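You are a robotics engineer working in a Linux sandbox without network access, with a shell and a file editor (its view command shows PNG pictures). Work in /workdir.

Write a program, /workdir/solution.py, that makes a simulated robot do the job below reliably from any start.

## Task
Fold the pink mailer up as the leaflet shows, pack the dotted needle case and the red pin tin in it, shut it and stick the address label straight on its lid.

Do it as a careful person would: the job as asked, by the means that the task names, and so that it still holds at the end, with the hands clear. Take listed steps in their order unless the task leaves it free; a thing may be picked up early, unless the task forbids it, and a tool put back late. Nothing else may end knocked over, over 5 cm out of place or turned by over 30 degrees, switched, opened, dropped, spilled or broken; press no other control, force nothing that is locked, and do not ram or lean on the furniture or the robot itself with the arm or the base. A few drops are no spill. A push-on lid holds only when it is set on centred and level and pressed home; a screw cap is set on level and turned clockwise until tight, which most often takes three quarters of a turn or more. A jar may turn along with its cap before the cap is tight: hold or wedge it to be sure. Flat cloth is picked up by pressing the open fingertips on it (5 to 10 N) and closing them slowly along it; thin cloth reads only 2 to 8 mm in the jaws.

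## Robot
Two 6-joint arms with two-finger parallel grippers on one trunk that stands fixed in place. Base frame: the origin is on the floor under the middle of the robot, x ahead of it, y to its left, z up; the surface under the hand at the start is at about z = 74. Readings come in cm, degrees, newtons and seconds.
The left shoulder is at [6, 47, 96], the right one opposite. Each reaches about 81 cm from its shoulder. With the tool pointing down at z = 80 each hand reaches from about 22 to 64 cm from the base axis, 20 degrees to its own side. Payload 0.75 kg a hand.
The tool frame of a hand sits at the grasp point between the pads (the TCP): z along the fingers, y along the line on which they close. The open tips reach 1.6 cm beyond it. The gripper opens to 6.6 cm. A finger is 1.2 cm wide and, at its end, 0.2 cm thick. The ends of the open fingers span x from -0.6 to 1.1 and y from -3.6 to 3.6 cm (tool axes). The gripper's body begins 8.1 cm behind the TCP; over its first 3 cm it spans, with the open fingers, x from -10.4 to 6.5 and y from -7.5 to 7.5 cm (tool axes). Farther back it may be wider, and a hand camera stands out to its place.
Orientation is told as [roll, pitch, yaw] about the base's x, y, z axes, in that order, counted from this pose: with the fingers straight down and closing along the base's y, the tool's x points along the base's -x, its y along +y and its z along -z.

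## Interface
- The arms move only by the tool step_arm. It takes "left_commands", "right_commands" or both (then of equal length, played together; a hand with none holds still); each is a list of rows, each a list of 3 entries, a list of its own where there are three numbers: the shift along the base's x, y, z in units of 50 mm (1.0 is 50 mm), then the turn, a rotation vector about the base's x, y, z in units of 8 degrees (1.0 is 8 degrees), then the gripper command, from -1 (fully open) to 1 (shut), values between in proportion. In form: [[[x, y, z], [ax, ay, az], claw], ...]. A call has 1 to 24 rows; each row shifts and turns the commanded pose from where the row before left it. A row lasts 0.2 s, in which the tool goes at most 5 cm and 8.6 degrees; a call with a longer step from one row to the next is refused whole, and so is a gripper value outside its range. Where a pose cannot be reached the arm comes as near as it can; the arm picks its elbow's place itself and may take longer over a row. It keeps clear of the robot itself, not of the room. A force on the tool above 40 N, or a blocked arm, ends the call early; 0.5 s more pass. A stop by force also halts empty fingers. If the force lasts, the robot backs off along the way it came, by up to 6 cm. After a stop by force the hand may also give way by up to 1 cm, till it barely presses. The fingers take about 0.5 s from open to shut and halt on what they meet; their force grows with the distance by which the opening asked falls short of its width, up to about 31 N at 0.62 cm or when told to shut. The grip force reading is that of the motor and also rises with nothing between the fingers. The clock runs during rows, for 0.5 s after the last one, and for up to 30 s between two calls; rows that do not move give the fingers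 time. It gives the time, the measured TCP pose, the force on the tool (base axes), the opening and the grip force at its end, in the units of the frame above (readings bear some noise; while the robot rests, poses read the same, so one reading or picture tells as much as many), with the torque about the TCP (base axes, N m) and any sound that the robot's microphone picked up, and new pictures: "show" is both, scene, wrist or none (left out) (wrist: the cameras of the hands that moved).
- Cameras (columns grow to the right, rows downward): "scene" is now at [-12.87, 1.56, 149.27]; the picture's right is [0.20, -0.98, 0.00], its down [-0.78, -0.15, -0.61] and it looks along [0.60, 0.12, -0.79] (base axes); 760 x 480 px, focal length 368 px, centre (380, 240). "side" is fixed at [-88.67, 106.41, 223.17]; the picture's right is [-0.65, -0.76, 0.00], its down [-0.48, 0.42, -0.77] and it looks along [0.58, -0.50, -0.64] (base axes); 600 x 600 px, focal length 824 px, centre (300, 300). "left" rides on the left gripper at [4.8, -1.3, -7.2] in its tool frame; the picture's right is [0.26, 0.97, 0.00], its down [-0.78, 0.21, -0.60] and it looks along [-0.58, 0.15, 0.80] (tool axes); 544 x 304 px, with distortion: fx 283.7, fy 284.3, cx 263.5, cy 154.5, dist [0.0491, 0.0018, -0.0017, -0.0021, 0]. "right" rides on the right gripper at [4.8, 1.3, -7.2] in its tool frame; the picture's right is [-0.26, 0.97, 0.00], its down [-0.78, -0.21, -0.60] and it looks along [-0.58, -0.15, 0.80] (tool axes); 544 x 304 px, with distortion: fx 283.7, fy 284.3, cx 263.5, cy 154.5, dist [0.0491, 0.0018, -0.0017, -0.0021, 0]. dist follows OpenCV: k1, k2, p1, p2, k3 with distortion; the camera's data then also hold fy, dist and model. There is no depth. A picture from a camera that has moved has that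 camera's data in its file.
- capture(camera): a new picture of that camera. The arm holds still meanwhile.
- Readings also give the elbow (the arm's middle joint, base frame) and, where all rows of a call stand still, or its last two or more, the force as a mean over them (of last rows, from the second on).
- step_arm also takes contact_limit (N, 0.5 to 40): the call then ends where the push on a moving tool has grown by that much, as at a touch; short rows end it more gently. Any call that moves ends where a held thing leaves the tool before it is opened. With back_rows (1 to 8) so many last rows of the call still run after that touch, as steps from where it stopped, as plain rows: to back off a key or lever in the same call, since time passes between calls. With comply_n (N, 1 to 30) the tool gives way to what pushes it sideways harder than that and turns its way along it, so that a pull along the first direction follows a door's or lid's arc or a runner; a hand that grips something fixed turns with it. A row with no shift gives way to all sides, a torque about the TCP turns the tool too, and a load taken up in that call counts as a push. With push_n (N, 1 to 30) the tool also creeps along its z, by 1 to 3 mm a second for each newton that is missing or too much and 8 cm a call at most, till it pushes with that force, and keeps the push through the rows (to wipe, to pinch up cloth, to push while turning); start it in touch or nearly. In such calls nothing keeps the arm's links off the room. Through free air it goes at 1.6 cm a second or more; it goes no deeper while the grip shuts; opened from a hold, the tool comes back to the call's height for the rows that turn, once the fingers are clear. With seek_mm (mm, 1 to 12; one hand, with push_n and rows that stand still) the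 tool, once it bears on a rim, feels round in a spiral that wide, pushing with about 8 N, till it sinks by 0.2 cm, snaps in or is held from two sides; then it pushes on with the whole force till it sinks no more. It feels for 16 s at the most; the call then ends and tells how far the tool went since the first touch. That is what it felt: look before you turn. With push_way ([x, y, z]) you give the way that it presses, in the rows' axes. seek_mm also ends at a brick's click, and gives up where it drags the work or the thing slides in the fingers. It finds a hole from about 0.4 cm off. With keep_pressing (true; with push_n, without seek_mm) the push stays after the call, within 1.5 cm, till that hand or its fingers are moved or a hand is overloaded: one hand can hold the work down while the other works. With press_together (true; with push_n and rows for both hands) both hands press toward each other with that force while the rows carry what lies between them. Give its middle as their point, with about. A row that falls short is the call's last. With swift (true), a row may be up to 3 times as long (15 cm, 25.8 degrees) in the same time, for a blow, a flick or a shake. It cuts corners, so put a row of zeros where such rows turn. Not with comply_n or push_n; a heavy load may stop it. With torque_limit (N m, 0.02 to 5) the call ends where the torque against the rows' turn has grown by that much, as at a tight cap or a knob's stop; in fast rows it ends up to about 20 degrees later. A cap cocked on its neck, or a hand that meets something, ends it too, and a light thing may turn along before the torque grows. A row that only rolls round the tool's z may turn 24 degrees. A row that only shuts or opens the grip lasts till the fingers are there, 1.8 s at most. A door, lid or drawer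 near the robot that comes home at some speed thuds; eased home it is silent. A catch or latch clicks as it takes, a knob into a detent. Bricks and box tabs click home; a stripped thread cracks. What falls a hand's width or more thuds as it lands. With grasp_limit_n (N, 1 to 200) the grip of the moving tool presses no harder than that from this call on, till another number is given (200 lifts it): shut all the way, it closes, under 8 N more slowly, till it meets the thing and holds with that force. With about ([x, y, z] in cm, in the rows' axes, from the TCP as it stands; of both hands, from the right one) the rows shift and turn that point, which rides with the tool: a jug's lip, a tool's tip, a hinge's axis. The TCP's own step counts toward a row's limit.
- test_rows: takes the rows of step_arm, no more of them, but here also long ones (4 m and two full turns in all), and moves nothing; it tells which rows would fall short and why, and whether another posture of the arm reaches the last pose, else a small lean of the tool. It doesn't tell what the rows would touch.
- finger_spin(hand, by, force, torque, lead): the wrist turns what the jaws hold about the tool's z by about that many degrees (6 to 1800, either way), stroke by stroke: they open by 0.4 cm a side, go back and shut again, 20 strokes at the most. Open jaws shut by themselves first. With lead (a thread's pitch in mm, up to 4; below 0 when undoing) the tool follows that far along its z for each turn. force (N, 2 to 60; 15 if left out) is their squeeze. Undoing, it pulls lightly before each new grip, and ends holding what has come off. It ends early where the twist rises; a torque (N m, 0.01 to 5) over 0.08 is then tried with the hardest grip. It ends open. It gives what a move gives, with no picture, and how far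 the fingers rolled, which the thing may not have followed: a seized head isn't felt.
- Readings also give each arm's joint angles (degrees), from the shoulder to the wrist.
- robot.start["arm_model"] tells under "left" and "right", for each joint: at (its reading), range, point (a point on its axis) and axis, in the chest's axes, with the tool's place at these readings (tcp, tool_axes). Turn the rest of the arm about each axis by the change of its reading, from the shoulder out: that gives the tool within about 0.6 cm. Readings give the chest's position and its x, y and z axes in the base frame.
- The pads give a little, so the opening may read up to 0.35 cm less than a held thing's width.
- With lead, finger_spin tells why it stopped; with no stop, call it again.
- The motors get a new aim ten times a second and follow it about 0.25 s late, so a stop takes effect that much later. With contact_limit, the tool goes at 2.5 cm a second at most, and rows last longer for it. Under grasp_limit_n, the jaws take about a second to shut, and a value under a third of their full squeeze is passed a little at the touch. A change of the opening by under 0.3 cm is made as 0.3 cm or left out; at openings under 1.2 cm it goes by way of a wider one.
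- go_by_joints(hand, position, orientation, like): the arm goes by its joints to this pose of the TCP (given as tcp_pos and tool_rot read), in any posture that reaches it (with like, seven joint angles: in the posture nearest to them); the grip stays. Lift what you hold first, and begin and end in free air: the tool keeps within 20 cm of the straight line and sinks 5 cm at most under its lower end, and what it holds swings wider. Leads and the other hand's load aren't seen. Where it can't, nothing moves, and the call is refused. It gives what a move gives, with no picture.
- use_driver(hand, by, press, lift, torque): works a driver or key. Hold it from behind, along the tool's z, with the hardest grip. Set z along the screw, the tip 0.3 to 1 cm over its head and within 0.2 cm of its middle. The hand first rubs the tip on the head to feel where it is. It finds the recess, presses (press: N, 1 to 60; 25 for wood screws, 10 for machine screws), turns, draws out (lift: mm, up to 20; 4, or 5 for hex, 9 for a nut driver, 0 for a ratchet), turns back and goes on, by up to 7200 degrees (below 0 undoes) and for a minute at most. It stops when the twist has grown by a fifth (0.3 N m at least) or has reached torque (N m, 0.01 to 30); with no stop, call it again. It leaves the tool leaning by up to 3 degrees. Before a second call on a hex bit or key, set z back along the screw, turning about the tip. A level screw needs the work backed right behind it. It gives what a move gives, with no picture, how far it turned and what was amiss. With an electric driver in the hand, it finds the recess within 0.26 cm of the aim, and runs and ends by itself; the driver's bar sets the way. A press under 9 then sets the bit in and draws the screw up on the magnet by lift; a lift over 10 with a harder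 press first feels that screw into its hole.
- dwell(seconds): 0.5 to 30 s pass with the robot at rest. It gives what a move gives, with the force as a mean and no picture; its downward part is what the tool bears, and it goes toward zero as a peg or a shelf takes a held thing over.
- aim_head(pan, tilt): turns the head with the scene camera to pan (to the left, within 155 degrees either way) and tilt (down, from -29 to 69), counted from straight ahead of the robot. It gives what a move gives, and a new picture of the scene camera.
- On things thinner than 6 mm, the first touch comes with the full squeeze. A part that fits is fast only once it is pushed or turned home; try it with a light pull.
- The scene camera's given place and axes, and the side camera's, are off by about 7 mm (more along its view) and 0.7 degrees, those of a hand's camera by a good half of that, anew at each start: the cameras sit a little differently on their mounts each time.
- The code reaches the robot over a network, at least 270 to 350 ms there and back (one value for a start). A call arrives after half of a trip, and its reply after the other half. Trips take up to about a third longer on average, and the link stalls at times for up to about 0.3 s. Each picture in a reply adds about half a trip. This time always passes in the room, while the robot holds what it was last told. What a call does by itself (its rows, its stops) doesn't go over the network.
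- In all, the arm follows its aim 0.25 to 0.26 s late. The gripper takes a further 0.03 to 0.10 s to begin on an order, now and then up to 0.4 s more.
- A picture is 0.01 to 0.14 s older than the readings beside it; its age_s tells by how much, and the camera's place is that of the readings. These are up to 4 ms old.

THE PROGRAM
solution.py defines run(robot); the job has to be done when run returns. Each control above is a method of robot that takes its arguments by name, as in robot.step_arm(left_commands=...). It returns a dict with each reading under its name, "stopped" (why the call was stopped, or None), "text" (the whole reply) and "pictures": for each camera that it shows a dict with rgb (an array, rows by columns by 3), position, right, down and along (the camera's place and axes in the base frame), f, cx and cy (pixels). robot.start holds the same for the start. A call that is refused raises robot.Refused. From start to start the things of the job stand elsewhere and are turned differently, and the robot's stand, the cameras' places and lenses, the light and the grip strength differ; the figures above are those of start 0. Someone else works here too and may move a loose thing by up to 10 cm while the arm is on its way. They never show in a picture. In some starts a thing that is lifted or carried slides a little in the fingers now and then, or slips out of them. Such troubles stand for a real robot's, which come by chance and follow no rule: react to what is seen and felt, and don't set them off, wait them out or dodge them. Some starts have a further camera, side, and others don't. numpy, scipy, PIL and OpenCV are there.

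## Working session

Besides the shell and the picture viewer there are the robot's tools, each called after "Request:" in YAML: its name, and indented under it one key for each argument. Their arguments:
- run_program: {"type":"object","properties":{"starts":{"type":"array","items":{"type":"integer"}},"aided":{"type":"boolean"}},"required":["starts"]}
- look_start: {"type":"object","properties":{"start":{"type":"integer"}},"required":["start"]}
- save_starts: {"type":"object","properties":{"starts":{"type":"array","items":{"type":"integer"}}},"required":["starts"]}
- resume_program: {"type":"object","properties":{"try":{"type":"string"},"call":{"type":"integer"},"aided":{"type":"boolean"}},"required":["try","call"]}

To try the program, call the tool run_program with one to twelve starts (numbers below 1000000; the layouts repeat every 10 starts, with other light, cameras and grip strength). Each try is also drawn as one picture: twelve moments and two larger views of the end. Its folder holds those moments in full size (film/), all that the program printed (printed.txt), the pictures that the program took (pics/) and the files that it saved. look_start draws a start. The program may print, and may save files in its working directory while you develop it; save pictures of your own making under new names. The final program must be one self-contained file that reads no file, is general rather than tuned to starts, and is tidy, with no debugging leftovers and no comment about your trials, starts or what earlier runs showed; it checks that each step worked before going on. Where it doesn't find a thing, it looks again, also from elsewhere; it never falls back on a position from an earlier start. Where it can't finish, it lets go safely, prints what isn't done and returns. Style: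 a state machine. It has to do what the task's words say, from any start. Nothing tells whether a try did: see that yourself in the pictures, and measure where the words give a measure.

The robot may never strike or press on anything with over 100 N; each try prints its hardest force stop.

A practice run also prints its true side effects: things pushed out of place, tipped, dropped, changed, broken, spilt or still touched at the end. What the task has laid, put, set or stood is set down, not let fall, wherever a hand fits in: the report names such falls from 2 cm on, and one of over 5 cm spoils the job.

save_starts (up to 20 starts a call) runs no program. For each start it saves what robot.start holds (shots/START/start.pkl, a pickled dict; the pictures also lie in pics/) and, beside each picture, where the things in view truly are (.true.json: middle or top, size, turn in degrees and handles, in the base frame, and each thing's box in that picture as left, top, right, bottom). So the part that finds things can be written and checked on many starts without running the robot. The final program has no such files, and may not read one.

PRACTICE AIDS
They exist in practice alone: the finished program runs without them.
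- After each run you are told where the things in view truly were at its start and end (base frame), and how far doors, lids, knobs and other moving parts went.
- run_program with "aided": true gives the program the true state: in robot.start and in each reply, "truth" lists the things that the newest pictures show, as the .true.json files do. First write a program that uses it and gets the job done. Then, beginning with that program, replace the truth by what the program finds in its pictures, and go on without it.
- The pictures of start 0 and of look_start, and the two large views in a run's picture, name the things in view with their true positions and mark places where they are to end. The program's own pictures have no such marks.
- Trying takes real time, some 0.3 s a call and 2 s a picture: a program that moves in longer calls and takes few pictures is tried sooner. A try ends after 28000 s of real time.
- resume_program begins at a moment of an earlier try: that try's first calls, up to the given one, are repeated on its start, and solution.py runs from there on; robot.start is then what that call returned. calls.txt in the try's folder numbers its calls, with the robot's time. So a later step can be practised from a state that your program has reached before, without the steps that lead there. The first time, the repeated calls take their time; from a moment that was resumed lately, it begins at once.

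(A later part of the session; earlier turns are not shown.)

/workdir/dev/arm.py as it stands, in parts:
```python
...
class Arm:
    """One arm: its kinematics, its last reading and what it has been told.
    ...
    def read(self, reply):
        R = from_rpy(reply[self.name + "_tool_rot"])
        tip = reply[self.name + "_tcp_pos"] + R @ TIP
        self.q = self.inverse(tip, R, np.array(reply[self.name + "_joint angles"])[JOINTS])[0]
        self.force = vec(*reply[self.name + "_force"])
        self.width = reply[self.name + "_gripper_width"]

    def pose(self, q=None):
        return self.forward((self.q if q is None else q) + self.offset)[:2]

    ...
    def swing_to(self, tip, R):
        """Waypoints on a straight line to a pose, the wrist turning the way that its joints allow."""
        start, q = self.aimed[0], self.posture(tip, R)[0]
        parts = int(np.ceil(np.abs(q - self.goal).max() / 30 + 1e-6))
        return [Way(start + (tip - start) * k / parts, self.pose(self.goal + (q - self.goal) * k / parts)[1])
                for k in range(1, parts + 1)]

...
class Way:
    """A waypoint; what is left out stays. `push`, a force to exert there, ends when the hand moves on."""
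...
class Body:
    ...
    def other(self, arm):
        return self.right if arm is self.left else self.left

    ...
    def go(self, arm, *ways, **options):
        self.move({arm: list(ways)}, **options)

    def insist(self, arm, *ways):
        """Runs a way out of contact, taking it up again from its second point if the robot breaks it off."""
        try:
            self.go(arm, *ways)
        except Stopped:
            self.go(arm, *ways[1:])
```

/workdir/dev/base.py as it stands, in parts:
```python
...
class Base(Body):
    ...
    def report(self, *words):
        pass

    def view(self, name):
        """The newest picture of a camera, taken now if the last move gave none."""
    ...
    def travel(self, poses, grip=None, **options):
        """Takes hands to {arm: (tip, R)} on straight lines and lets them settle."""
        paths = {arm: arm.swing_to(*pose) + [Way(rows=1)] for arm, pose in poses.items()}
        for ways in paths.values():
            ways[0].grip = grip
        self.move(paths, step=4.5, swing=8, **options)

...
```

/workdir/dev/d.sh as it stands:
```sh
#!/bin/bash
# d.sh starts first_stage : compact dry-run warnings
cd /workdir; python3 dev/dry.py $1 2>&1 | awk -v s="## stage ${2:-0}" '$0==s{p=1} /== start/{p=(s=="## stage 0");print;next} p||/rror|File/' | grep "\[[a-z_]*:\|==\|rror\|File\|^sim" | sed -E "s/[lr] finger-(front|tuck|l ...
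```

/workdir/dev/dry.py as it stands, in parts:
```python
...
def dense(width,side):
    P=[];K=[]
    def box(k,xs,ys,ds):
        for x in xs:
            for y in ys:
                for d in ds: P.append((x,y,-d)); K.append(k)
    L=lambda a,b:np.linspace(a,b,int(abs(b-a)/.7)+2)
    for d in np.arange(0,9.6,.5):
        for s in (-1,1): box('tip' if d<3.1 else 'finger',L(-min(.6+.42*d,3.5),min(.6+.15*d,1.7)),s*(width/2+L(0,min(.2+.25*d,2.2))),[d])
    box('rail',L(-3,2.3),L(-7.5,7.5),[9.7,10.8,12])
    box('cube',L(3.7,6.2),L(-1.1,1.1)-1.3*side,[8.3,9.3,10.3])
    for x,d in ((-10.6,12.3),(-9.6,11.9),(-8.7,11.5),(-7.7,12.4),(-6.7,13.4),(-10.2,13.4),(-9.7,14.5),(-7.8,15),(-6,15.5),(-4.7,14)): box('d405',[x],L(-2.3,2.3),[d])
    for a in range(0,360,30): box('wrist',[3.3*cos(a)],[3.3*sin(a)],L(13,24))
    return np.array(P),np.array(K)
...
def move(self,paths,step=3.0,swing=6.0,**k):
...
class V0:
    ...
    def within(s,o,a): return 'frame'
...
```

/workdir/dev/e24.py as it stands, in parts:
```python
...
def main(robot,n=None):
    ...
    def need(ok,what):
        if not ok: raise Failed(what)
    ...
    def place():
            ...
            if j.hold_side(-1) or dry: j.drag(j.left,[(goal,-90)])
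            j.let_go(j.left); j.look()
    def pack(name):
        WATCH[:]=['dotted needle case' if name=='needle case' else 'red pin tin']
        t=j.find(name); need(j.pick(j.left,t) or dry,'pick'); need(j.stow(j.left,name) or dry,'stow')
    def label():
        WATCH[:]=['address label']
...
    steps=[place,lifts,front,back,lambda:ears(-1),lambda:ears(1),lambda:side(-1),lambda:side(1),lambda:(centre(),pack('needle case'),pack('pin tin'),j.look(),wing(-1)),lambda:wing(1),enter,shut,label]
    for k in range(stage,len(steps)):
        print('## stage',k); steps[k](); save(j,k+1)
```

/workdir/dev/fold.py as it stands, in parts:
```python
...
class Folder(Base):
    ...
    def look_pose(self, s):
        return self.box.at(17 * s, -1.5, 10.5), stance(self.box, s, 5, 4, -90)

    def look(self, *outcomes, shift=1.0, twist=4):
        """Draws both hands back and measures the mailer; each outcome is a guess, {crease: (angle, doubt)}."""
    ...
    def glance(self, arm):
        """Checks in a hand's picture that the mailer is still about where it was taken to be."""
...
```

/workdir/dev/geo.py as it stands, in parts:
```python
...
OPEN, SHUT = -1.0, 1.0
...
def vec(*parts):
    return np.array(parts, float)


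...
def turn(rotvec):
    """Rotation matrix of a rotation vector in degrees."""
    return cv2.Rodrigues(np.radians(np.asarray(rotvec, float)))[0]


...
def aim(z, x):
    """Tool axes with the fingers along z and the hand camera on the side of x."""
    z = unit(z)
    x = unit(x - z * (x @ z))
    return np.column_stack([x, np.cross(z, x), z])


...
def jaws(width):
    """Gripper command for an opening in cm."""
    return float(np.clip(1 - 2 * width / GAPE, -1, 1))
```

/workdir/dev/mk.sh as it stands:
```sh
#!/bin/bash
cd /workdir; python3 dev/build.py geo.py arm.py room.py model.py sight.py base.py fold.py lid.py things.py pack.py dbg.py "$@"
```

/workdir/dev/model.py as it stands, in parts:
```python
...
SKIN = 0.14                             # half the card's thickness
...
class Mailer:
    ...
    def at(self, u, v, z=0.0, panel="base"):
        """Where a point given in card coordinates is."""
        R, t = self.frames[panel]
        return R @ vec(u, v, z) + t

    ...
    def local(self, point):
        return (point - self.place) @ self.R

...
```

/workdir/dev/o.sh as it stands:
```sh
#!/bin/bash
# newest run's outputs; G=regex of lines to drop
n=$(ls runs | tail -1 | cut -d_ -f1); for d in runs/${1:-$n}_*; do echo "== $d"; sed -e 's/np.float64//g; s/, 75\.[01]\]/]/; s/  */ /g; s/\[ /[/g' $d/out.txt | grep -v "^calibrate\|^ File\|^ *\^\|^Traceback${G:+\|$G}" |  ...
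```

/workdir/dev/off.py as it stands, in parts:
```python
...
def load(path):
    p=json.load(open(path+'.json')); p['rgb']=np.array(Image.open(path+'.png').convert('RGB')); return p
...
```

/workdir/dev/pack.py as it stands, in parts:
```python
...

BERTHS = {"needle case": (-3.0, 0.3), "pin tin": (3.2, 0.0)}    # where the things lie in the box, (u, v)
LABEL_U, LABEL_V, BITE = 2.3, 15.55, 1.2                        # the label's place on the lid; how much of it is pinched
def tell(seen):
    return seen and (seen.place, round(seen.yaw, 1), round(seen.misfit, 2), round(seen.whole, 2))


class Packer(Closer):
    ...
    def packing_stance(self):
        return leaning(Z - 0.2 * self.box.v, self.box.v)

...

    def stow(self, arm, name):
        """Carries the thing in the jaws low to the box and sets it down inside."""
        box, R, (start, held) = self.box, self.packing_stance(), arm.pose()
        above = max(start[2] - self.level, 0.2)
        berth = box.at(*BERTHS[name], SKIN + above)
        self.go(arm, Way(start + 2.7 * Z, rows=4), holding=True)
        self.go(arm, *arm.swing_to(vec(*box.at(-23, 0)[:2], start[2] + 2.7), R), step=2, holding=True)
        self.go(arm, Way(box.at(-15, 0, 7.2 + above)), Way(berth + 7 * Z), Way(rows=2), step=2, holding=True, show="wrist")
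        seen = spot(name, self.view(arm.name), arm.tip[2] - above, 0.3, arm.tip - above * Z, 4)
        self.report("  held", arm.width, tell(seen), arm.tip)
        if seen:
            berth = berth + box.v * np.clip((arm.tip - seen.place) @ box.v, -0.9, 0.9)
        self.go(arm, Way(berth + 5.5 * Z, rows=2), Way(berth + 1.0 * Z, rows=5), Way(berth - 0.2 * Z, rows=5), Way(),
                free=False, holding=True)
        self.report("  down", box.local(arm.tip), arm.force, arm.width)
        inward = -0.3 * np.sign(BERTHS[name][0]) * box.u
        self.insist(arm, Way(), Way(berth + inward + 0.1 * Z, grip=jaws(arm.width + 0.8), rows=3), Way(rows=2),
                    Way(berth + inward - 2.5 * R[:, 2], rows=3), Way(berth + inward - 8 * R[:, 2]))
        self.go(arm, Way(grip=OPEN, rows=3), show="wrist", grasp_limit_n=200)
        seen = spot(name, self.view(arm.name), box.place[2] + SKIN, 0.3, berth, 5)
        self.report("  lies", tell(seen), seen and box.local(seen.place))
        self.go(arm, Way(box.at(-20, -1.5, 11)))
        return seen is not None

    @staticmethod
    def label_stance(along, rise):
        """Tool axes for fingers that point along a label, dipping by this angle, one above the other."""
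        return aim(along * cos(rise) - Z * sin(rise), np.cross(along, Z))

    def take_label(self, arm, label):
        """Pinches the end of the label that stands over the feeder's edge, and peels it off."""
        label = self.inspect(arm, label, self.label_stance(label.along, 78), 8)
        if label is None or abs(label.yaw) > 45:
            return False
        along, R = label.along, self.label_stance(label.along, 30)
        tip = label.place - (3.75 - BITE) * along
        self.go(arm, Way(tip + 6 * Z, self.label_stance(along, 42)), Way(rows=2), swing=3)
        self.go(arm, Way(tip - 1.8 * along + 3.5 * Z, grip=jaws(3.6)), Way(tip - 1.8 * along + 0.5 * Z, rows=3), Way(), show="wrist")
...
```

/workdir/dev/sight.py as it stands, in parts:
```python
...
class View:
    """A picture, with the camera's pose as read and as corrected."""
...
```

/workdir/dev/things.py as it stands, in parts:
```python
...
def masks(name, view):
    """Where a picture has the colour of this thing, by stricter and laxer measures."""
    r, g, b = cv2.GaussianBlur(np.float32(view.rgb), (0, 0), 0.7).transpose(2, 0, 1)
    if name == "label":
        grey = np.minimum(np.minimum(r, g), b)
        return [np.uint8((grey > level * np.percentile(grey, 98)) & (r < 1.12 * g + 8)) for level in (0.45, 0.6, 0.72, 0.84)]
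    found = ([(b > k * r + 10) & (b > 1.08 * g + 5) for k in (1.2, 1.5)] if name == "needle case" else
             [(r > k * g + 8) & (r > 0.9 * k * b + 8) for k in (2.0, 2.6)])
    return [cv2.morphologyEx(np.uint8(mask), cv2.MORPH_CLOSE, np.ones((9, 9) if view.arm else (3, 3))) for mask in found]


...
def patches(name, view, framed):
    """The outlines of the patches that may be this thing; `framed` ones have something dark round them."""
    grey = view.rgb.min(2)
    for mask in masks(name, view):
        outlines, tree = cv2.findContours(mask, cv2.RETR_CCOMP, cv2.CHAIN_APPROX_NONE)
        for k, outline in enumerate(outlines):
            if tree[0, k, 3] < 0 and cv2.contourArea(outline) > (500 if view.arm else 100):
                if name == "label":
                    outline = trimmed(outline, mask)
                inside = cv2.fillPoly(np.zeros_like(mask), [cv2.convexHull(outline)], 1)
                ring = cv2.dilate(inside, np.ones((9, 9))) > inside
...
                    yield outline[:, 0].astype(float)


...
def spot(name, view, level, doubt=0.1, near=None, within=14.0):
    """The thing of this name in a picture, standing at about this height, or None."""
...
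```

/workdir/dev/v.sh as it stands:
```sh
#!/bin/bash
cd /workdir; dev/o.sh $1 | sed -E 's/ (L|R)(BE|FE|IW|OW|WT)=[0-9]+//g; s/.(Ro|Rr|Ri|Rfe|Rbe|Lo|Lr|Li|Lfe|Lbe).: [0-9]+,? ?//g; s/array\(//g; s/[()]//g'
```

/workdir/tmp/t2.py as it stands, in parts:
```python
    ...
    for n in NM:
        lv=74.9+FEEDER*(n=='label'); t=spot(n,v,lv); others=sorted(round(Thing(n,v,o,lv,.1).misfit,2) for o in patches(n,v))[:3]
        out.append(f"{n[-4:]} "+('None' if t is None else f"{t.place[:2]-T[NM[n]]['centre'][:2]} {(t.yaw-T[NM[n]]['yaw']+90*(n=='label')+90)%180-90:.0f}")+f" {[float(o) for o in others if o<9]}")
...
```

```bash
cd /workdir/dev; python3 - <<'E'
s=open('things.py').read()
s=s.replace("for k in (2.0, 2.6)])","for k in (1.3, 2.0, 2.6)])")
s=s.replace('''    grey = view.rgb.min(2)
    for mask in masks(name, view):
''','''    grey, coloured = view.rgb.min(2), masks(name, view)
    for mask in coloured:
''')
s=s.replace('''                if not framed or np.median(grey[ring]) < 0.55 * np.median(grey[inside > 0]):
''','''                if name == "label":
                    likely = not framed or np.median(grey[ring]) < 0.55 * np.median(grey[inside > 0])
                else:
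                    likely = coloured[-1][inside > 0].mean() > 0.05
                if likely:
''')
open('things.py','w').write(s)
s=open('pack.py').read()
s=s.replace('''BERTHS = {"needle case": (-3.0, 0.3), "pin tin": (3.2, 0.0)}''','''BERTHS = {"needle case": (-3.2, 0.4), "pin tin": (3.2, 0.3)}''')
old=s[s.index("    def stow("):s.index("    @staticmethod\n    def label_stance")]
new='''    def stow(self, arm, name):
        """Carries the thing in the jaws low to the box and sets it down inside, tilted clear of the side wall."""
        watcher, (start, _) = self.other(arm), arm.pose()
        above, side = max(start[2] - self.level, 0.2), np.sign(BERTHS[name][0])
        self.go(arm, Way(start + 2.7 * Z, rows=4), holding=True)
        self.move({arm: arm.swing_to(vec(*self.box.at(-25, -1)[:2], start[2] + 2.7), self.packing_stance()),
                   watcher: watcher.swing_to(*self.look_pose(1))}, step=2.5, holding=True, show="wrist")
        self.glance(watcher)
        box, R = self.box, turn(-12 * side * self.box.v) @ self.packing_stance()
        berth = box.at(*BERTHS[name], SKIN + above + 0.5)
        hover = berth - 6.7 * (R[:, 2] - box.v * (R[:, 2] @ box.v))
        self.go(arm, Way(box.at(-15, 0, 7.3 + above)), Way(hover + 0.2 * Z), Way(hover, R, rows=2), Way(), step=2, holding=True, show="wrist")
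        tip, axes = arm.pose()
        axes = axes @ turn(-11.3 * Y) @ np.diag([1.0, -1, -1])
        seen = spot(name, self.view(arm.name).within(tip, axes), -above, 0.3, -above * Z, 4)
        self.report("  held", arm.width, tell(seen))
        shift = box.v * (0 if seen is None else np.clip(-seen.place[0], -1.0, 1.0))
        self.go(arm, Way(0.8 * hover + 0.2 * berth + shift, rows=2), Way(0.15 * hover + 0.85 * berth + shift, rows=5),
                Way(berth + shift - 0.1 * Z, rows=4), Way(), free=False, holding=True)
        self.report("  down", box.local(arm.tip), arm.force, arm.width)
        self.insist(arm, Way(), Way(berth + shift, grip=jaws(arm.width + 0.7), rows=3), Way(rows=2),
                    Way(berth + shift - 2.5 * R[:, 2], rows=3), Way(berth + shift - 7 * R[:, 2]))
        self.report("  released")

    def lies_inside(self, arm, name):
        """Whether a thing shows on the floor of the box from one of two places above it."""
        box = self.box
        for u, lean in ((0.6 * BERTHS[name][0], 0), (-3, 22)):
            self.travel({arm: (box.at(u, -1, 8), turn(-lean * box.v) @ self.packing_stance())}, OPEN, show="wrist", grasp_limit_n=200)
            seen = spot(name, self.view(arm.name), box.place[2] + SKIN, 0.3, box.place, 6.5)
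            self.report("  lies", tell(seen), seen and box.local(seen.place))
            if seen:
                break
        self.go(arm, Way(box.at(-19, -1.5, 11)))
        return seen is not None

'''
s=s.replace(old,new)
open('pack.py','w').write(s)
s=open('e24.py').read()
s=s.replace("need(j.stow(j.left,name) or dry,'stow')","j.stow(j.left,name); j.lies_inside(j.left,name); j.look()").replace("pack('pin tin'),j.look(),","pack('pin tin'),")
open('e24.py','w').write(s)
s=open('dry.py').read()
s=s.replace("min(.2+.25*d,2.2)","min(.2+.25*d+.3*max(d-4,0),2.6)")
open('dry.py','w').write(s)
E
cd ..; cat > tmp/t6.py <<'E'
exec(open('/workdir/dev/off.py').read()); exec(open('/workdir/dev/things.py').read())
arm=Arm('left',pickle.load(open('/workdir/shots/6/start.pkl','rb')))
for f in ('191','195','200','201','206','210'):
    v=View('left',load(f'/workdir/runs/053_start6/pics/{f}_left'),arm); t0=time.time(); t=spot('pin tin',v,75,.3); print(f,t and (t.place,round(t.misfit,3),round(t.whole,2)),round(time.time()-t0,1))
R=leaning=aim(-(Z-.2*X),X); print(R@turn(-11.3*Y)@np.diag([1.,-1,-1])); print((turn(-12*1*X)@R)[:,2])
E
python3 tmp/t6.py; sed -i 's/patches(n,v))/patches(n,v,n=="label"))/' tmp/t2.py; python3 tmp/t2.py | cut -c1-150 | head -22; dev/mk.sh e24.py; dev/d.sh 6,2 8
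```

```text
191 None 0.0
195 None 0.0
200 (array([29.97, 22.36, 75.15]), np.float64(0.028), np.float64(1.0)) 0.5
201 (array([29.75, 21.9 , 74.98]), np.float64(0.013), np.float64(1.0)) 0.3
206 (array([35.61, -5.55, 81.48]), np.float64(0.09), np.float64(0.86)) 0.1
210 None 0.1
[[ 1.  0. -0.]
 [ 0.  1.  0.]
 [ 0.  0.  1.]]
[ 0.2  -0.2  -0.96]
0 | case [-2.37  0.98] -0 [0.13, 0.13] |  tin [-2.46  0.71] -21 [0.05, 0.06, 0.08] | abel [-1.69  0.52] -0 [0.05, 0.06, 0.08]
1 | case [ 0.4  -0.66] 0 [0.12, 0.12] |  tin [ 0.06 -0.52] -31 [0.05, 0.05, 0.07] | abel [-0.28 -0.1 ] 0 [0.04, 0.04, 0.05]
2 | case [2.49 0.38] 0 [0.09, 0.11] |  tin [1.73 0.2 ] -75 [0.05, 0.05, 0.09] | abel [ 1.78 -0.9 ] -1 [0.02, 0.06, 0.06]
3 | case [0.7  0.92] 1 [0.12, 0.14] |  tin [-0.08  0.7 ] 53 [0.08, 0.11, 0.11] | abel [-0.27 -0.48] 0 [0.04, 0.06, 0.06]
4 | case [ 1.87 -0.24] -0 [0.1, 0.13] |  tin [ 1.21 -0.39] -7 [0.05, 0.07, 0.1] | abel [ 1.46 -0.75] -1 [0.06, 0.06, 0.07]
5 | case None [0.95, 1.13] |  tin [-0.74 -1.29] 86 [0.1, 0.11, 0.13] | abel [-1.04 -0.93] -0 [0.04, 0.04, 0.07]
6 | case [-0.67 -1.01] -0 [0.07, 0.08] |  tin [-0.94 -1.21] 8 [0.04, 0.04, 0.06] | abel [-0.32 -1.27] -1 [0.04, 0.05, 0.05]
7 | case [-0.28  0.21] -1 [0.13, 0.15] |  tin [-0.33 -0.06] -53 [0.04, 0.06, 0.08] | abel [0.16 0.57] -2 [0.06, 0.07, 0.07]
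8 | case [ 0.37 -0.32] 4 [0.14, 0.15] |  tin [-0.26 -0.19] 60 [0.06, 0.09, 0.28] | abel [-0.66 -0.87] -2 [0.04, 0.06, 0.08]
9 | case [ 2.1  -0.87] 0 [0.1, 0.13] |  tin [ 1.2  -0.79] -14 [0.07, 0.07, 0.1] | abel [ 1.25 -1.66] -1 [0.05, 0.07, 0.07]
10 | case [0.76 0.88] -0 [0.12, 0.15] |  tin [0.4  1.08] -32 [0.04, 0.06, 0.08] | abel [-0.73  0.68] -2 [0.07, 0.07, 0.07]
11 | case [1.02 0.62] 1 [0.1, 0.11] |  tin [0.79 0.5 ] 15 [0.04, 0.04, 0.07] | abel [1.37 0.83] 0 [0.05, 0.06, 0.1]
12 | case [0.53 0.47] -1 [0.09, 0.1] |  tin [0.05 0.25] -41 [0.04, 0.05, 0.07] | abel [-0.12  0.3 ] -1 [0.04, 0.05, 0.05]
13 | case [1.29 1.93] -1 [0.13, 0.14] |  tin [0.65 1.58] -23 [0.08, 0.08, 0.09] | abel [0.86 1.25] 1 [0.05, 0.05, 0.09]
14 | case [-0.51  0.06] 1 [0.1, 0.1] |  tin [-0.68 -0.18] 71 [0.07, 0.07, 0.1] | abel [-0.43 -0.12] -0 [0.04, 0.05, 0.05]
15 | case None [0.91] |  tin [-0.42 -0.91] -86 [0.08, 0.1, 0.1] | abel [ 0.06 -0.51] 0 [0.05, 0.05, 0.28]
16 | case [1.17 0.53] -3 [0.08, 0.1] |  tin [0.67 0.41] 27 [0.06, 0.06, 0.1] | abel [ 0.12 -0.1 ] -2 [0.06, 0.07, 0.26]
17 | case [0.19 0.97] -3 [0.14, 0.16] |  tin [-0.04  0.63] -26 [0.05, 0.08, 0.1] | abel [0.19 0.79] 0 [0.04, 0.04, 0.04]
18 | case [ 0.45 -0.69] 3 [0.13, 0.13] |  tin [ 0.04 -0.55] -41 [0.05, 0.06, 0.1] | abel [-0.37 -0.73] -0 [0.04, 0.06, 0.32]
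19 | case [0.61 0.06] 1 [0.11, 0.13] |  tin [0.22 0.19] -21 [0.07, 0.08, 0.14] | abel [ 0.04 -0.22] -1 [0.04, 0.05, 0.05]
27 | case [1.89 1.84] -1 [0.12, 0.14] |  tin [0.71 1.58] -23 [0.04, 0.05, 0.08] | abel [ 0.62 -0.28] -2 [0.04, 0.05, 0.06]
29 | case [-1.2 -1.9] -7 [0.39, 0.42] |  tin [-0.67 -1.18] -39 [0.05, 0.09, 0.23] | abel [-0.81 -0.05] 0 [0.08, 0.09, 0.11]
== start 6
    [take_label:1652] r plate 0.3 rail@0
sim time 841 calls 319
== start 2
    [take_label:1652] r plate -0.1 rail@1
    [insist:320] r plate 0.1 rail@3
sim time 865 calls 327
```

```bash
cd /workdir; dev/mk.sh e24.py runs/044_start6/ck8_138.pkl
```

```text
(no output)
```

Request:
resume_program:
  try: "044_start6"
  call: 138
  aided: true

```text
start 6: the program ran to its end; ended at 809 s after 122 calls; force stops 0; side effects: none; picture: runs/054_start6/film.png
truly, at the start (base frame, cm): pink mailer middle [29.6, -3.6, 75.0], turned -91.0 degrees; dotted needle case middle [46.8, 23.9, 75.7], turned -99.0 degrees; pink mailer inside top [30.0, -3.6, 75.2], turned -91.0 degrees; red pin tin middle [29.1, 20.5, 75.7], turned -108.0 degrees; address label middle [36.5, -32.8, 82.4], turned -91.0 degrees; pink mailer right outer wall middle [29.4, -14.7, 75.0], turned to 0.0 degrees (shut 90.0, open 0.0); pink mailer right back ear middle [37.1, -14.0, 75.0], turned to 0.0 degrees (shut 90.0, open 0.0); pink mailer right wall top middle [29.3, -17.8, 75.0], turned to -0.0 degrees (shut 90.0, open 0.0); pink mailer right inner wall middle [29.2, -20.8, 75.0], turned to -0.0 degrees (shut 90.0, open 0.0); pink mailer back wall middle [37.5, -3.8, 75.0], turned to -0.0 degrees (shut 90.0, open 0.0); black project board middle [36.6, -3.7, 74.4], turned -91.0 degrees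; pink mailer right front ear middle [21.6, -13.6, 75.0], turned to -0.0 degrees (shut 90.0, open 0.0); pink mailer right lid wing middle [45.1, -13.1, 75.0], turned to 0.0 degrees (shut 90.0, open 0.0); pink mailer left inner wall middle [30.0, 13.6, 75.0], turned to -0.0 degrees (shut 90.0, open 0.0); pink mailer left wall top middle [30.0, 10.6, 75.0], turned to -0.0 degrees (shut 90.0, open 0.0); pink mailer left outer wall middle [29.9, 7.5, 75.0], turned to 0.0 degrees (shut 90.0, open 0.0)
truly, at the end (base frame, cm): pink mailer middle [35.2, -2.3, 75.0], turned -88.0 degrees; dotted needle case middle [35.4, 1.4, 76.0], turned -177.0 degrees; red pin tin middle [35.5, -5.5, 76.0], turned -156.0 degrees; address label middle [35.5, -4.6, 80.5], turned -87.0 degrees; pink mailer right wall top middle [35.5, -10.3, 80.6], turned to 80.3 degrees (shut 90.0, open 0.0); pink mailer left wall top middle [34.9, 5.7, 80.6], turned to 79.8 degrees (shut 90.0, open 0.0); pink mailer right outer wall middle [35.5, -10.6, 77.8], turned to 89.6 degrees (shut 90.0, open 0.0); pink mailer left outer wall middle [34.9, 6.1, 77.8], turned to 89.6 degrees (shut 90.0, open 0.0); pink mailer right inner wall middle [35.5, -9.9, 78.0], turned to 98.8 degrees (shut 90.0, open 0.0); pink mailer right lid wing middle [35.5, -9.5, 78.3], turned to 89.6 degrees (shut 90.0, open 0.0); pink mailer left inner wall middle [34.9, 5.3, 78.0], turned to 99.3 degrees (shut 90.0, open 0.0); pink mailer left lid wing middle [35.0, 4.9, 78.3], turned to 89.2 degrees (shut 90.0, open 0.0); label feeder middle [41.1, -32.9, 78.6], turned -91.0 degrees; pink mailer lid middle [35.2, -2.3, 80.3], turned to 91.3 degrees (shut 90.0, open 0.0); pink mailer tuck flap middle [30.3, -2.5, 77.7], turned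 to 88.3 degrees (shut 90.0, open 0.0); pink mailer front wall middle [30.0, -2.5, 77.8], turned to 89.1 degrees (shut 90.0, open 0.0)
truly, parts that move: pink mailer right outer wall turns from 90 (shut) to 0 (open) degrees: 0 at the start, 0 to 90.4 on the way, 89.6 at the end; pink mailer right back ear turns from 90 (shut) to 0 (open) degrees: 0 at the start, 0 to 89.6 on the way, 89.4 at the end; pink mailer right wall top turns from 90 (shut) to 0 (open) degrees: -0 at the start, -0 to 80.4 on the way, 80.3 at the end; pink mailer right inner wall turns from 90 (shut) to 0 (open) degrees: -0 at the start, -0 to 100.2 on the way, 98.8 at the end; pink mailer back wall turns from 90 (shut) to 0 (open) degrees: -0 at the start, -0 to 91.4 on the way, 91.4 at the end; pink mailer right front ear turns from 90 (shut) to 0 (open) degrees: -0 at the start, -0 to 89.6 on the way, 89.4 at the end; pink mailer right lid wing turns from 90 (shut) to 0 (open) degrees: 0 at the start, 0 to 163.5 on the way, 89.6 at the end; pink mailer left inner wall turns from 90 (shut) to 0 (open) degrees: -0 at the start, -0 to 100.3 on the way, 99.3 at the end
```

```bash
cd /workdir; G="press \[\|guess\| wing \[\| tuck \[\|inspect\|find" dev/v.sh
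```

```text
== runs/054_start6
model restored 8 138 460.0 460.0
## stage 8
 near [47.2 , 23.51, 74.96], 80.3, 0.03, 0.53 | [46.8, 23.9, 75.7] uvz[-25.59 12.25 0.8 ] yaw-10/0 M[35.0, -1.9]-89
 picked 5.1 [-0.1 0.03 -0.11] [-1. 1.3 5.1] | [46.7, 23.9, 75.7] uvz[-25.59 12.15 0.8 ] yaw-10/0 M[35.0, -1.9]-89
 glance 0.98 [0.05 0.14 -0. ] 0.0 | [33.7, 23.0, 79.0] uvz[-24.92 -0.87 4.1 ] yaw-89/2 M[35.0, -1.9]-89
 held 5.1 [0.03, -0.09, -0.13], 0.0, 0.04, 0.5 | [35.7, 0.1, 82.5] uvz[-1.99 0.73 7.6 ] yaw-89/13 M[35.0, -1.9]-89
 down [-3.29 0.47 0.82] [-1.1 -1.1 6. ] 5.1 | [35.5, 1.4, 76.5] uvz[-3.29 0.56 1.6 ] yaw-89/12 M[35.0, -1.9]-89
 released | [35.5, 1.7, 76.0] uvz[-3.59 0.56 1.1 ] yaw-89/0 M[35.0, -1.9]-89
 lies [35.81, 1.38, 74.96], 2.6, 0.04, 0.47 [-3.36 0.54 -0.18] | [35.5, 1.7, 76.0] uvz[-3.59 0.56 1.1 ] yaw-89/0 M[35.0, -1.9]-89
look 0.97 | M[35.0, -1.9]-89/0
 n 14 t 502 [35.3 -2.09 75.14] -89.0 {'front': 89, 'back': 90, 'lid': -2, }
 near [29.14, 21.49, 75.04], 78.5, 0.01, 1.0 | [28.8, 21.7, 75.7] uvz[-23.7 -5.79 0.8 ] yaw-7/0 M[35.0, -1.9]-89
 picked 4.8 [-0.04 0.12 -0.06] [0.6 1.6 2.1] | [28.7, 21.8, 75.7] uvz[-23.81 -5.89 0.8 ] yaw-8/0 M[35.0, -1.9]-89
 glance 0.98 [0.04 0.13 -0. ] 0.1 | [33.3, 23.1, 78.4] uvz[-25.03 -1.26 3.5 ] yaw-66/2 M[35.0, -1.9]-89
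 held 4.8 [-0.13, -0.02, -0.47], -0.4, 0.04, 0.69 | [35.3, -3.1, 81.7] uvz[1.21 0.28 6.8 ] yaw-67/11 M[35.0, -1.9]-89
 down [3.21 0.6 0.87] [-2.9 4.8 5.4] 4.8 | [35.5, -4.8, 76.5] uvz[2.91 0.45 1.6 ] yaw-67/12 M[35.0, -1.9]-89
 released | [35.5, -4.8, 76.0] uvz[2.91 0.45 1.1 ] yaw-67/0 M[35.0, -1.9]-89
 lies None None | [35.5, -4.8, 76.0] uvz[2.91 0.45 1.1 ] yaw-67/0 M[35.0, -1.9]-89
 lies [35.86, -5.4 , 74.93], 25.1, 0.05, 1.0 [3.45 0.45 -0.21] | [35.5, -4.8, 76.0] uvz[2.91 0.45 1.1 ] yaw-67/0 M[35.0, -1.9]-89
look 0.98 | M[35.0, -1.9]-89/0
 n 29 t 547 [35.33 -2.08 75.13] -89.0 {'front': 89, 'back': 90, }
 side held 0.85 [-1.5 -3.3 10.3] | M[35.0, -2.1]-89/0 BW=89 FW=89
 wing 0.2 | M[35.0, -2.1]-89/0 BW=89 FW=89
look 0.99 | M[35.0, -2.0]-88/0 LLW=71
 n 42 t 582 [35.36 -2.22 75.13] -88.1 {'front': 89, 'back': 90, 'Lw': 71}
## stage 9
 side held 0.85 [-2.9 3.3 11.3] | M[35.0, -1.9]-88/0 BW=89 FW=89 LLW=71
 wing 0.2 | M[35.0, -1.9]-89/0 BW=90 FW=89 LLW=71
 tuck 0.2 | M[35.1, -2.1]-89/0 BW=89 FW=90 LLW=71 RLW=71 TF=-2
look 0.98 | M[35.2, -2.1]-88/0 LLW=71 RLW=71
 n 62 t 639 [35.61 -2.25 75.13] -87.4 {'front': 89, 'back': 90, 'lid': -10, 'tuck': 58, 'Rw': 70, 'Lbe': 
## stage 10
 wings [0.22 -0.16 -0.11] [-0.31 -0.17 0.1 ] 3.3 3.3 | M[34.9, -2.1]-88/0 LLW=112 L=-11 RLW=113 TF=51
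 wings [0.12 -0.14 -0.19] [-0.19 -0.23 -0.03] 2.27 2.35 | M[34.7, -2.2]-88/0 LLW=143 L=-12 RLW=144 TF=51
 wings [0.16 -0.24 -0.24] [-0.01 -0.21 -0.08] 1.27 1.27 | M[34.4, -2.3, 75.2]-87/1 BW=90 LLW=163 L=-12 RLW=164 TF=51
look 0.98 | M[35.0, -2.2]-89/0 LLW=89 RLW=90
 n 71 t 670 [35.4 -2.41 75.12] -88.4 {'front': 89, 'back': 91, 'lid': -11, 'tuck': 58, 'Rw': 97, 
## stage 11
 steer [0.31 -0.01 -0.09] [1.31 0.04 -1.33] [-2.3 -2. 4.6] 4.53 | M[35.0, -2.2]-88/0 FW=90 LLW=89 L=53 RLW=90 TF=80
 steer [0.01 0.04 -0.02] [2.42 2.34 -2.27] [-3.1 -3.7 2.2] 4.5 | M[35.0, -2.2]-88/0 FW=90 LLW=89 L=53 RLW=90 TF=80
 ! 77 stopped in row 6 right hand: the held thing left the tool; the commanded pose is now the measured one
 steer [-0.38 -0.39 0.04] [3.47 2.37 -3.32] [-2.8 1.9 2.1] 3.4 | M[35.2, -2.3]-88/0 FW=90 LLW=89 L=58 RLW=90 TF=104
 steer [-0.14 -0.3 -0.06] [3.92 1.17 -3.08] [-3.2 3.8 -0.3] 3.42 | M[35.2, -2.3]-88/0 FW=90 LLW=89 L=57 RLW=90 TF=106
 steer [0.11 0.54 -0.01] [4.89 1.14 -2.83] [-3. 1.7 4.9] 3.45 | M[35.2, -2.3]-88/0 FW=90 LLW=89 L=60 RLW=90 TF=120
 steer [0.24 0.45 -0.03] [1.78 -1.38 -0.46] [0.1 4.7 0.1] 3.45 | M[35.2, -2.3]-88/0 FW=90 LLW=89 L=60 RLW=90 TF=119
 ! 84 stopped in row 2 right hand: the held thing left the tool; the commanded pose is now the measured one
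 steer [0.42 0.53 -0.03] [1.21 -2.05 0.59] [0.2 1. 3.2] 3.17 | M[35.2, -2.3]-88/0 FW=90 LLW=89 L=69 RLW=90 TF=118
 steer [0.45 0.39 -0.09] [-0.13 -1.59 0.94] [0.9 -0.1 0.3] 3.2 | M[35.2, -2.3]-88/0 FW=90 LLW=89 L=69 RLW=90 TF=116
 lid [0.19 0.18 -0.16] [-1.1 -0.1 2.8] 4.25 | M[35.3, -2.3]-88/0 FW=90 LLW=89 L=76 RLW=90 TF=101
 lid [0.24 0.14 -0.25] [0.3 -0.7 4. ] 4.25 | M[35.2, -2.3]-88/0 FW=89 LLW=89 L=91 TF=88
 down [2.74 -4.12 5.55] [0.6 -2. 12.5] | M[35.2, -2.3]-88/0 FW=89 LLW=89 L=91 TF=88
 left | M[35.2, -2.3]-88/0 FW=89 LLW=89 L=91 RLW=90 TF=88
look 0.98 | M[35.2, -2.3]-88/0 LLW=89 L=91 RLW=90 TF=88
 n 93 t 718 [35.64 -2.49 75.12] -87.4 {'front': 89, 'back': 91, 'lid': 87, 'tuck': 92, 'Rw': 90, 
## stage 12
 near [37.37, -32.85, 82.29], -0.5, 0.07, 1.0 | [36.5, -32.8, 82.4] uvz[30.53 0.23 7.5 ] yaw-3/0 M[35.2, -2.3]-88
 pinched 0.0 [-4.4 -3.7 10.3] | [36.7, -32.8, 83.0] uvz[30.53 0.43 8.1 ] yaw-3/0 M[35.2, -2.3]-88
 in hand [1.89, -0.47, 0.02], -1.1, 0.02, 0.92 | [35.2, -5.0, 84.4] uvz[2.7 -0.09 9.5 ] yaw0/35 M[35.2, -2.3]-88
 chord [2.96 2.97 7.27] [-0.43 -4.68 3.16] [0. 0. 1.77] | [35.2, -5.0, 84.4] uvz[2.7 -0.09 9.5 ] yaw0/35 M[35.2, -2.3]-88
 edge down [0.2 -2. 1.3] | [36.2, -4.5, 82.7] uvz[2.23 0.92 7.8 ] yaw1/33 M[35.2, -2.3]-88
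 laid [1.98 -1.55 6.19] [-0.6 -3. 1.7] | [35.7, -4.5, 81.4] uvz[2.21 0.32 6.5 ] yaw1/7 M[35.3, -2.3]-88
 let go | [35.6, -4.6, 80.7] uvz[2.31 0.32 5.8 ] yaw1/3 M[35.2, -2.3]-88
 stroked [2.29 -1.35 5.6 ] [3.5 -2.2 3.1] | [35.6, -4.6, 80.5] uvz[2.31 0.22 5.6 ] yaw1/3 M[35.3, -2.3]-88
 stroked [0.2 -1.43 5.58] [5. -2.2 4.7] | [35.6, -4.6, 80.5] uvz[2.31 0.22 5.6 ] yaw1/3 M[35.3, -2.3]-88
 stroked [4.02 -1.06 5.6 ] [4.3 -2. 4.2] | [35.6, -4.6, 80.5] uvz[2.31 0.22 5.6 ] yaw1/3 M[35.3, -2.3]-88
 label [35.95, -4.88, 80.53], 3.3, 0.03, 1.0 [2.4 0.2 5.41] | [35.5, -4.6, 80.5] uvz[2.31 0.22 5.6 ] yaw1/3 M[35.2, -2.3]-88
look 0.98 | M[35.2, -2.3]-88/0 FW=89 LLW=89 L=91 RLW=90 TF=88
 n 122 t 808 [35.61 -2.44 75.11] -87.9 {'front': 89, 'back': 91, 'lid': 87, 'tuck': 92, 'Rw': 90, 'Lbe': 
real 761
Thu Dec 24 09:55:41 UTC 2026
```

```bash
cd /workdir; ls; ls dev; wc -l dev/*.py; cat dev/mk.sh; cat dev/e24.py
```

```text
dev
pics
runs
shots
solution.py
start0
tmp
arm.py
base.py
build.py
bundle.py
cam.py
d.sh
dbg.py
dry.py
e1.py
e10.py
e11.py
e12.py
e13.py
e14.py
e15.py
e16.py
e17.py
e18.py
e19.py
e2.py
e20.py
e21.py
e22.py
e23.py
e24.py
e25.py
e26.py
e27.py
e3.py
e4.py
e5.py
e6.py
e7.py
e8.py
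e9.py
fake.py
fitoff.py
fold.py
geo.py
hull.py
kin.py
lg.py
lib0.py
lid.py
mk.sh
model.py
mont.py
o.sh
off.py
pack.py
plan.py
room.py
show.sh
sight.py
starts.json
things.py
v.sh
   244 dev/arm.py
    77 dev/base.py
    17 dev/build.py
    89 dev/bundle.py
    24 dev/cam.py
    56 dev/dbg.py
   109 dev/dry.py
    26 dev/e1.py
    19 dev/e10.py
    27 dev/e11.py
    37 dev/e12.py
    27 dev/e13.py
    15 dev/e14.py
    22 dev/e15.py
    44 dev/e16.py
    37 dev/e17.py
    33 dev/e18.py
    32 dev/e19.py
    27 dev/e2.py
    31 dev/e20.py
    37 dev/e21.py
    49 dev/e22.py
    37 dev/e23.py
    72 dev/e24.py
    18 dev/e25.py
    28 dev/e26.py
    23 dev/e27.py
    13 dev/e3.py
     8 dev/e4.py
    30 dev/e5.py
    29 dev/e6.py
    29 dev/e7.py
    23 dev/e8.py
    27 dev/e9.py
     2 dev/fake.py
    23 dev/fitoff.py
   410 dev/fold.py
    77 dev/geo.py
    11 dev/hull.py
    26 dev/kin.py
     7 dev/lg.py
   104 dev/lib0.py
   136 dev/lid.py
   128 dev/model.py
    19 dev/mont.py
    24 dev/off.py
   205 dev/pack.py
    39 dev/plan.py
    28 dev/room.py
   313 dev/sight.py
    89 dev/things.py
  3057 total
#!/bin/bash
cd /workdir; python3 dev/build.py geo.py arm.py room.py model.py sight.py base.py fold.py lid.py things.py pack.py dbg.py "$@"
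LAB={0:(40.8,-29.2),1:(44.5,-31.7),2:(36.1,-26.8),3:(36.9,-27),4:(36.9,-32.4),5:(47.1,-37.9),6:(36.5,-32.8),7:(40.8,-32.6),8:(41.8,-37.1),9:(46.9,-28)}
CENTRE=(35.5,-1.5)
def dry_main(robot): main(robot,which(robot))
def main(robot,n=None):
    j=Job(robot); dry='DRY' in globals(); stage=restore(j)
    if stage is None:
        j.n=n=which(robot.r) if n is None else n; lx,ly=LAB[n%10]; j.blocks.append((vec(lx-1.5,ly-6,70),vec(lx+10.5,ly+6,82.4)))
        j.survey(); j.calibrate(); stage=0
    n=j.n; lx,ly=LAB[n%10]; ear=('back ear',-1)
    def need(ok,what):
        if not ok: raise Failed(what)
    def raised(name): return j.box.angle[name]+(j.box.angle['rim',name[1]] if name[0]=='inner' else 0)>11
    def place():
        for k in range(4):
            b=j.box; goal=vec(35.5 if n%10 not in(5,9) else 37,max(ly+32,-2 if n%10==5 else -9),b.place[2])
            name,aside=(ear,7.1) if j.lift_plan(j.left,ear,7.1)[0]>3.6 else (('inner',-1),0)
            if not raised(name) and not j.lift_edge(j.left,name,aside) and not dry: j.look(); continue
            ok=j.take_flap(name,aside) or dry; b=j.box
            if ok:
                j.travel({j.right:j.rest_pose(j.right)})
                j.drag(j.left,[(b.place+(goal-b.place)*min(1.6*k,1),b.yaw+(-90-b.yaw)*k) for k in np.linspace(0,1,6)[1:]])
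            j.grip(j.left,jaws(4.5)); j.leave(j.left); j.look({name:(43 if name==ear else 22,8),**({} if name==ear else {('outer',-1):(8,6)})},shift=1.5,twist=5)
            if ok and name==ear: return
        need(0,'place')
    def lifts():
        for k in range(3):
            todo=[t for t in ((j.right,'front',3.2),(j.right,('inner',1),0),(j.left,('inner',-1),0)) if not raised(t[1])]
            if not todo: return
            for arm,name,aside in todo:
                ok=j.lift_edge(arm,name,aside)
                if dry: j.belief.state[CREASE[name]]=17
                elif not ok: break
                if name!='front': j.travel({arm:j.look_pose(1 if arm is j.right else -1)})
            j.look()
        need(0,'lifts')
    def front(): j.bend_front(150); j.look({'front':(91,8),('front ear',1):(-15,10),('front ear',-1):(-15,10)}); need(j.box.angle['front']>70,'front')
    def back(): j.bend_back(162); j.look({'back':(84,8),ear:(3,10),('back ear',1):(-3,4),'lid':(-3,6),'front':(None,5)},shift=1.5,twist=6); need(j.box.angle['back']>70,'back')
    def ears(s):
        j.bend_ears(s,[('back ear',s),('front ear',s)]); j.look({'back':(None,4),'front':(None,4),('wing',s):(0,4)})
        need(min(j.box.angle['back ear',s],j.box.angle['front ear',s])>55,'ears')
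    def side(s):
        for w in ('back','front'):
            if j.box.angle[w]<83: j.square_wall(w,s)
        j.raise_side(s); ok=j.roll_side(s); j.look({('outer',s):(90,2),('rim',s):(80,2),('inner',s):(100,2),('back ear',s):(90,2),('front ear',s):(90,2),'back':(None,4),'front':(None,4)},shift=1.5,twist=5)
        need(ok or dry,'click')
        need(min(j.box.angle['outer',s],j.box.angle['inner',s],j.box.angle['rim',s])>75,'side')
    def wing(s):
        WATCH[:]=[]; j.hold_side(-s); j.bend_wing(s,130)
        if s>0: j.look_pose; j.bend_tuck(s,100)
        j.let_go(j.hand(-s)); j.look({'lid':(None,6)})
    def enter(): j.squeeze_wings(162); j.look({'lid':(None,8)},shift=1.5,twist=5); need(min(j.box.angle['wing',1],j.box.angle['wing',-1])>86,'wings')
    def shut():
        WATCH[:]=[]
        for k in range(2):
            j.shut_lid(1)
            if j.box.angle['lid']>80: return
            j.hold_side(-1); j.bend_tuck(1,100); j.let_go(j.left); j.look()
        need(0,'shut')
    def centre():
        goal=vec(*CENTRE,j.box.place[2])
        if np.linalg.norm(j.box.place-goal)>2 or abs(j.box.yaw+90)>5:
            if j.hold_side(-1) or dry: j.drag(j.left,[(goal,-90)])
            j.let_go(j.left); j.look()
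    def pack(name):
        WATCH[:]=['dotted needle case' if name=='needle case' else 'red pin tin']
        t=j.find(name); need(j.pick(j.left,t) or dry,'pick'); j.stow(j.left,name); j.lies_inside(j.left,name); j.look()
    def label():
        WATCH[:]=['address label']
        t=j.find('label'); need(j.take_label(j.right,t),'take'); need(j.lay_label(j.right,j.left),'lay'); j.smooth_label(j.left,j.right); j.look()
    steps=[place,lifts,front,back,lambda:ears(-1),lambda:ears(1),lambda:side(-1),lambda:side(1),lambda:(centre(),pack('needle case'),pack('pin tin'),wing(-1)),lambda:wing(1),enter,shut,label]
    for k in range(stage,len(steps)):
        print('## stage',k); steps[k](); save(j,k+1)
```

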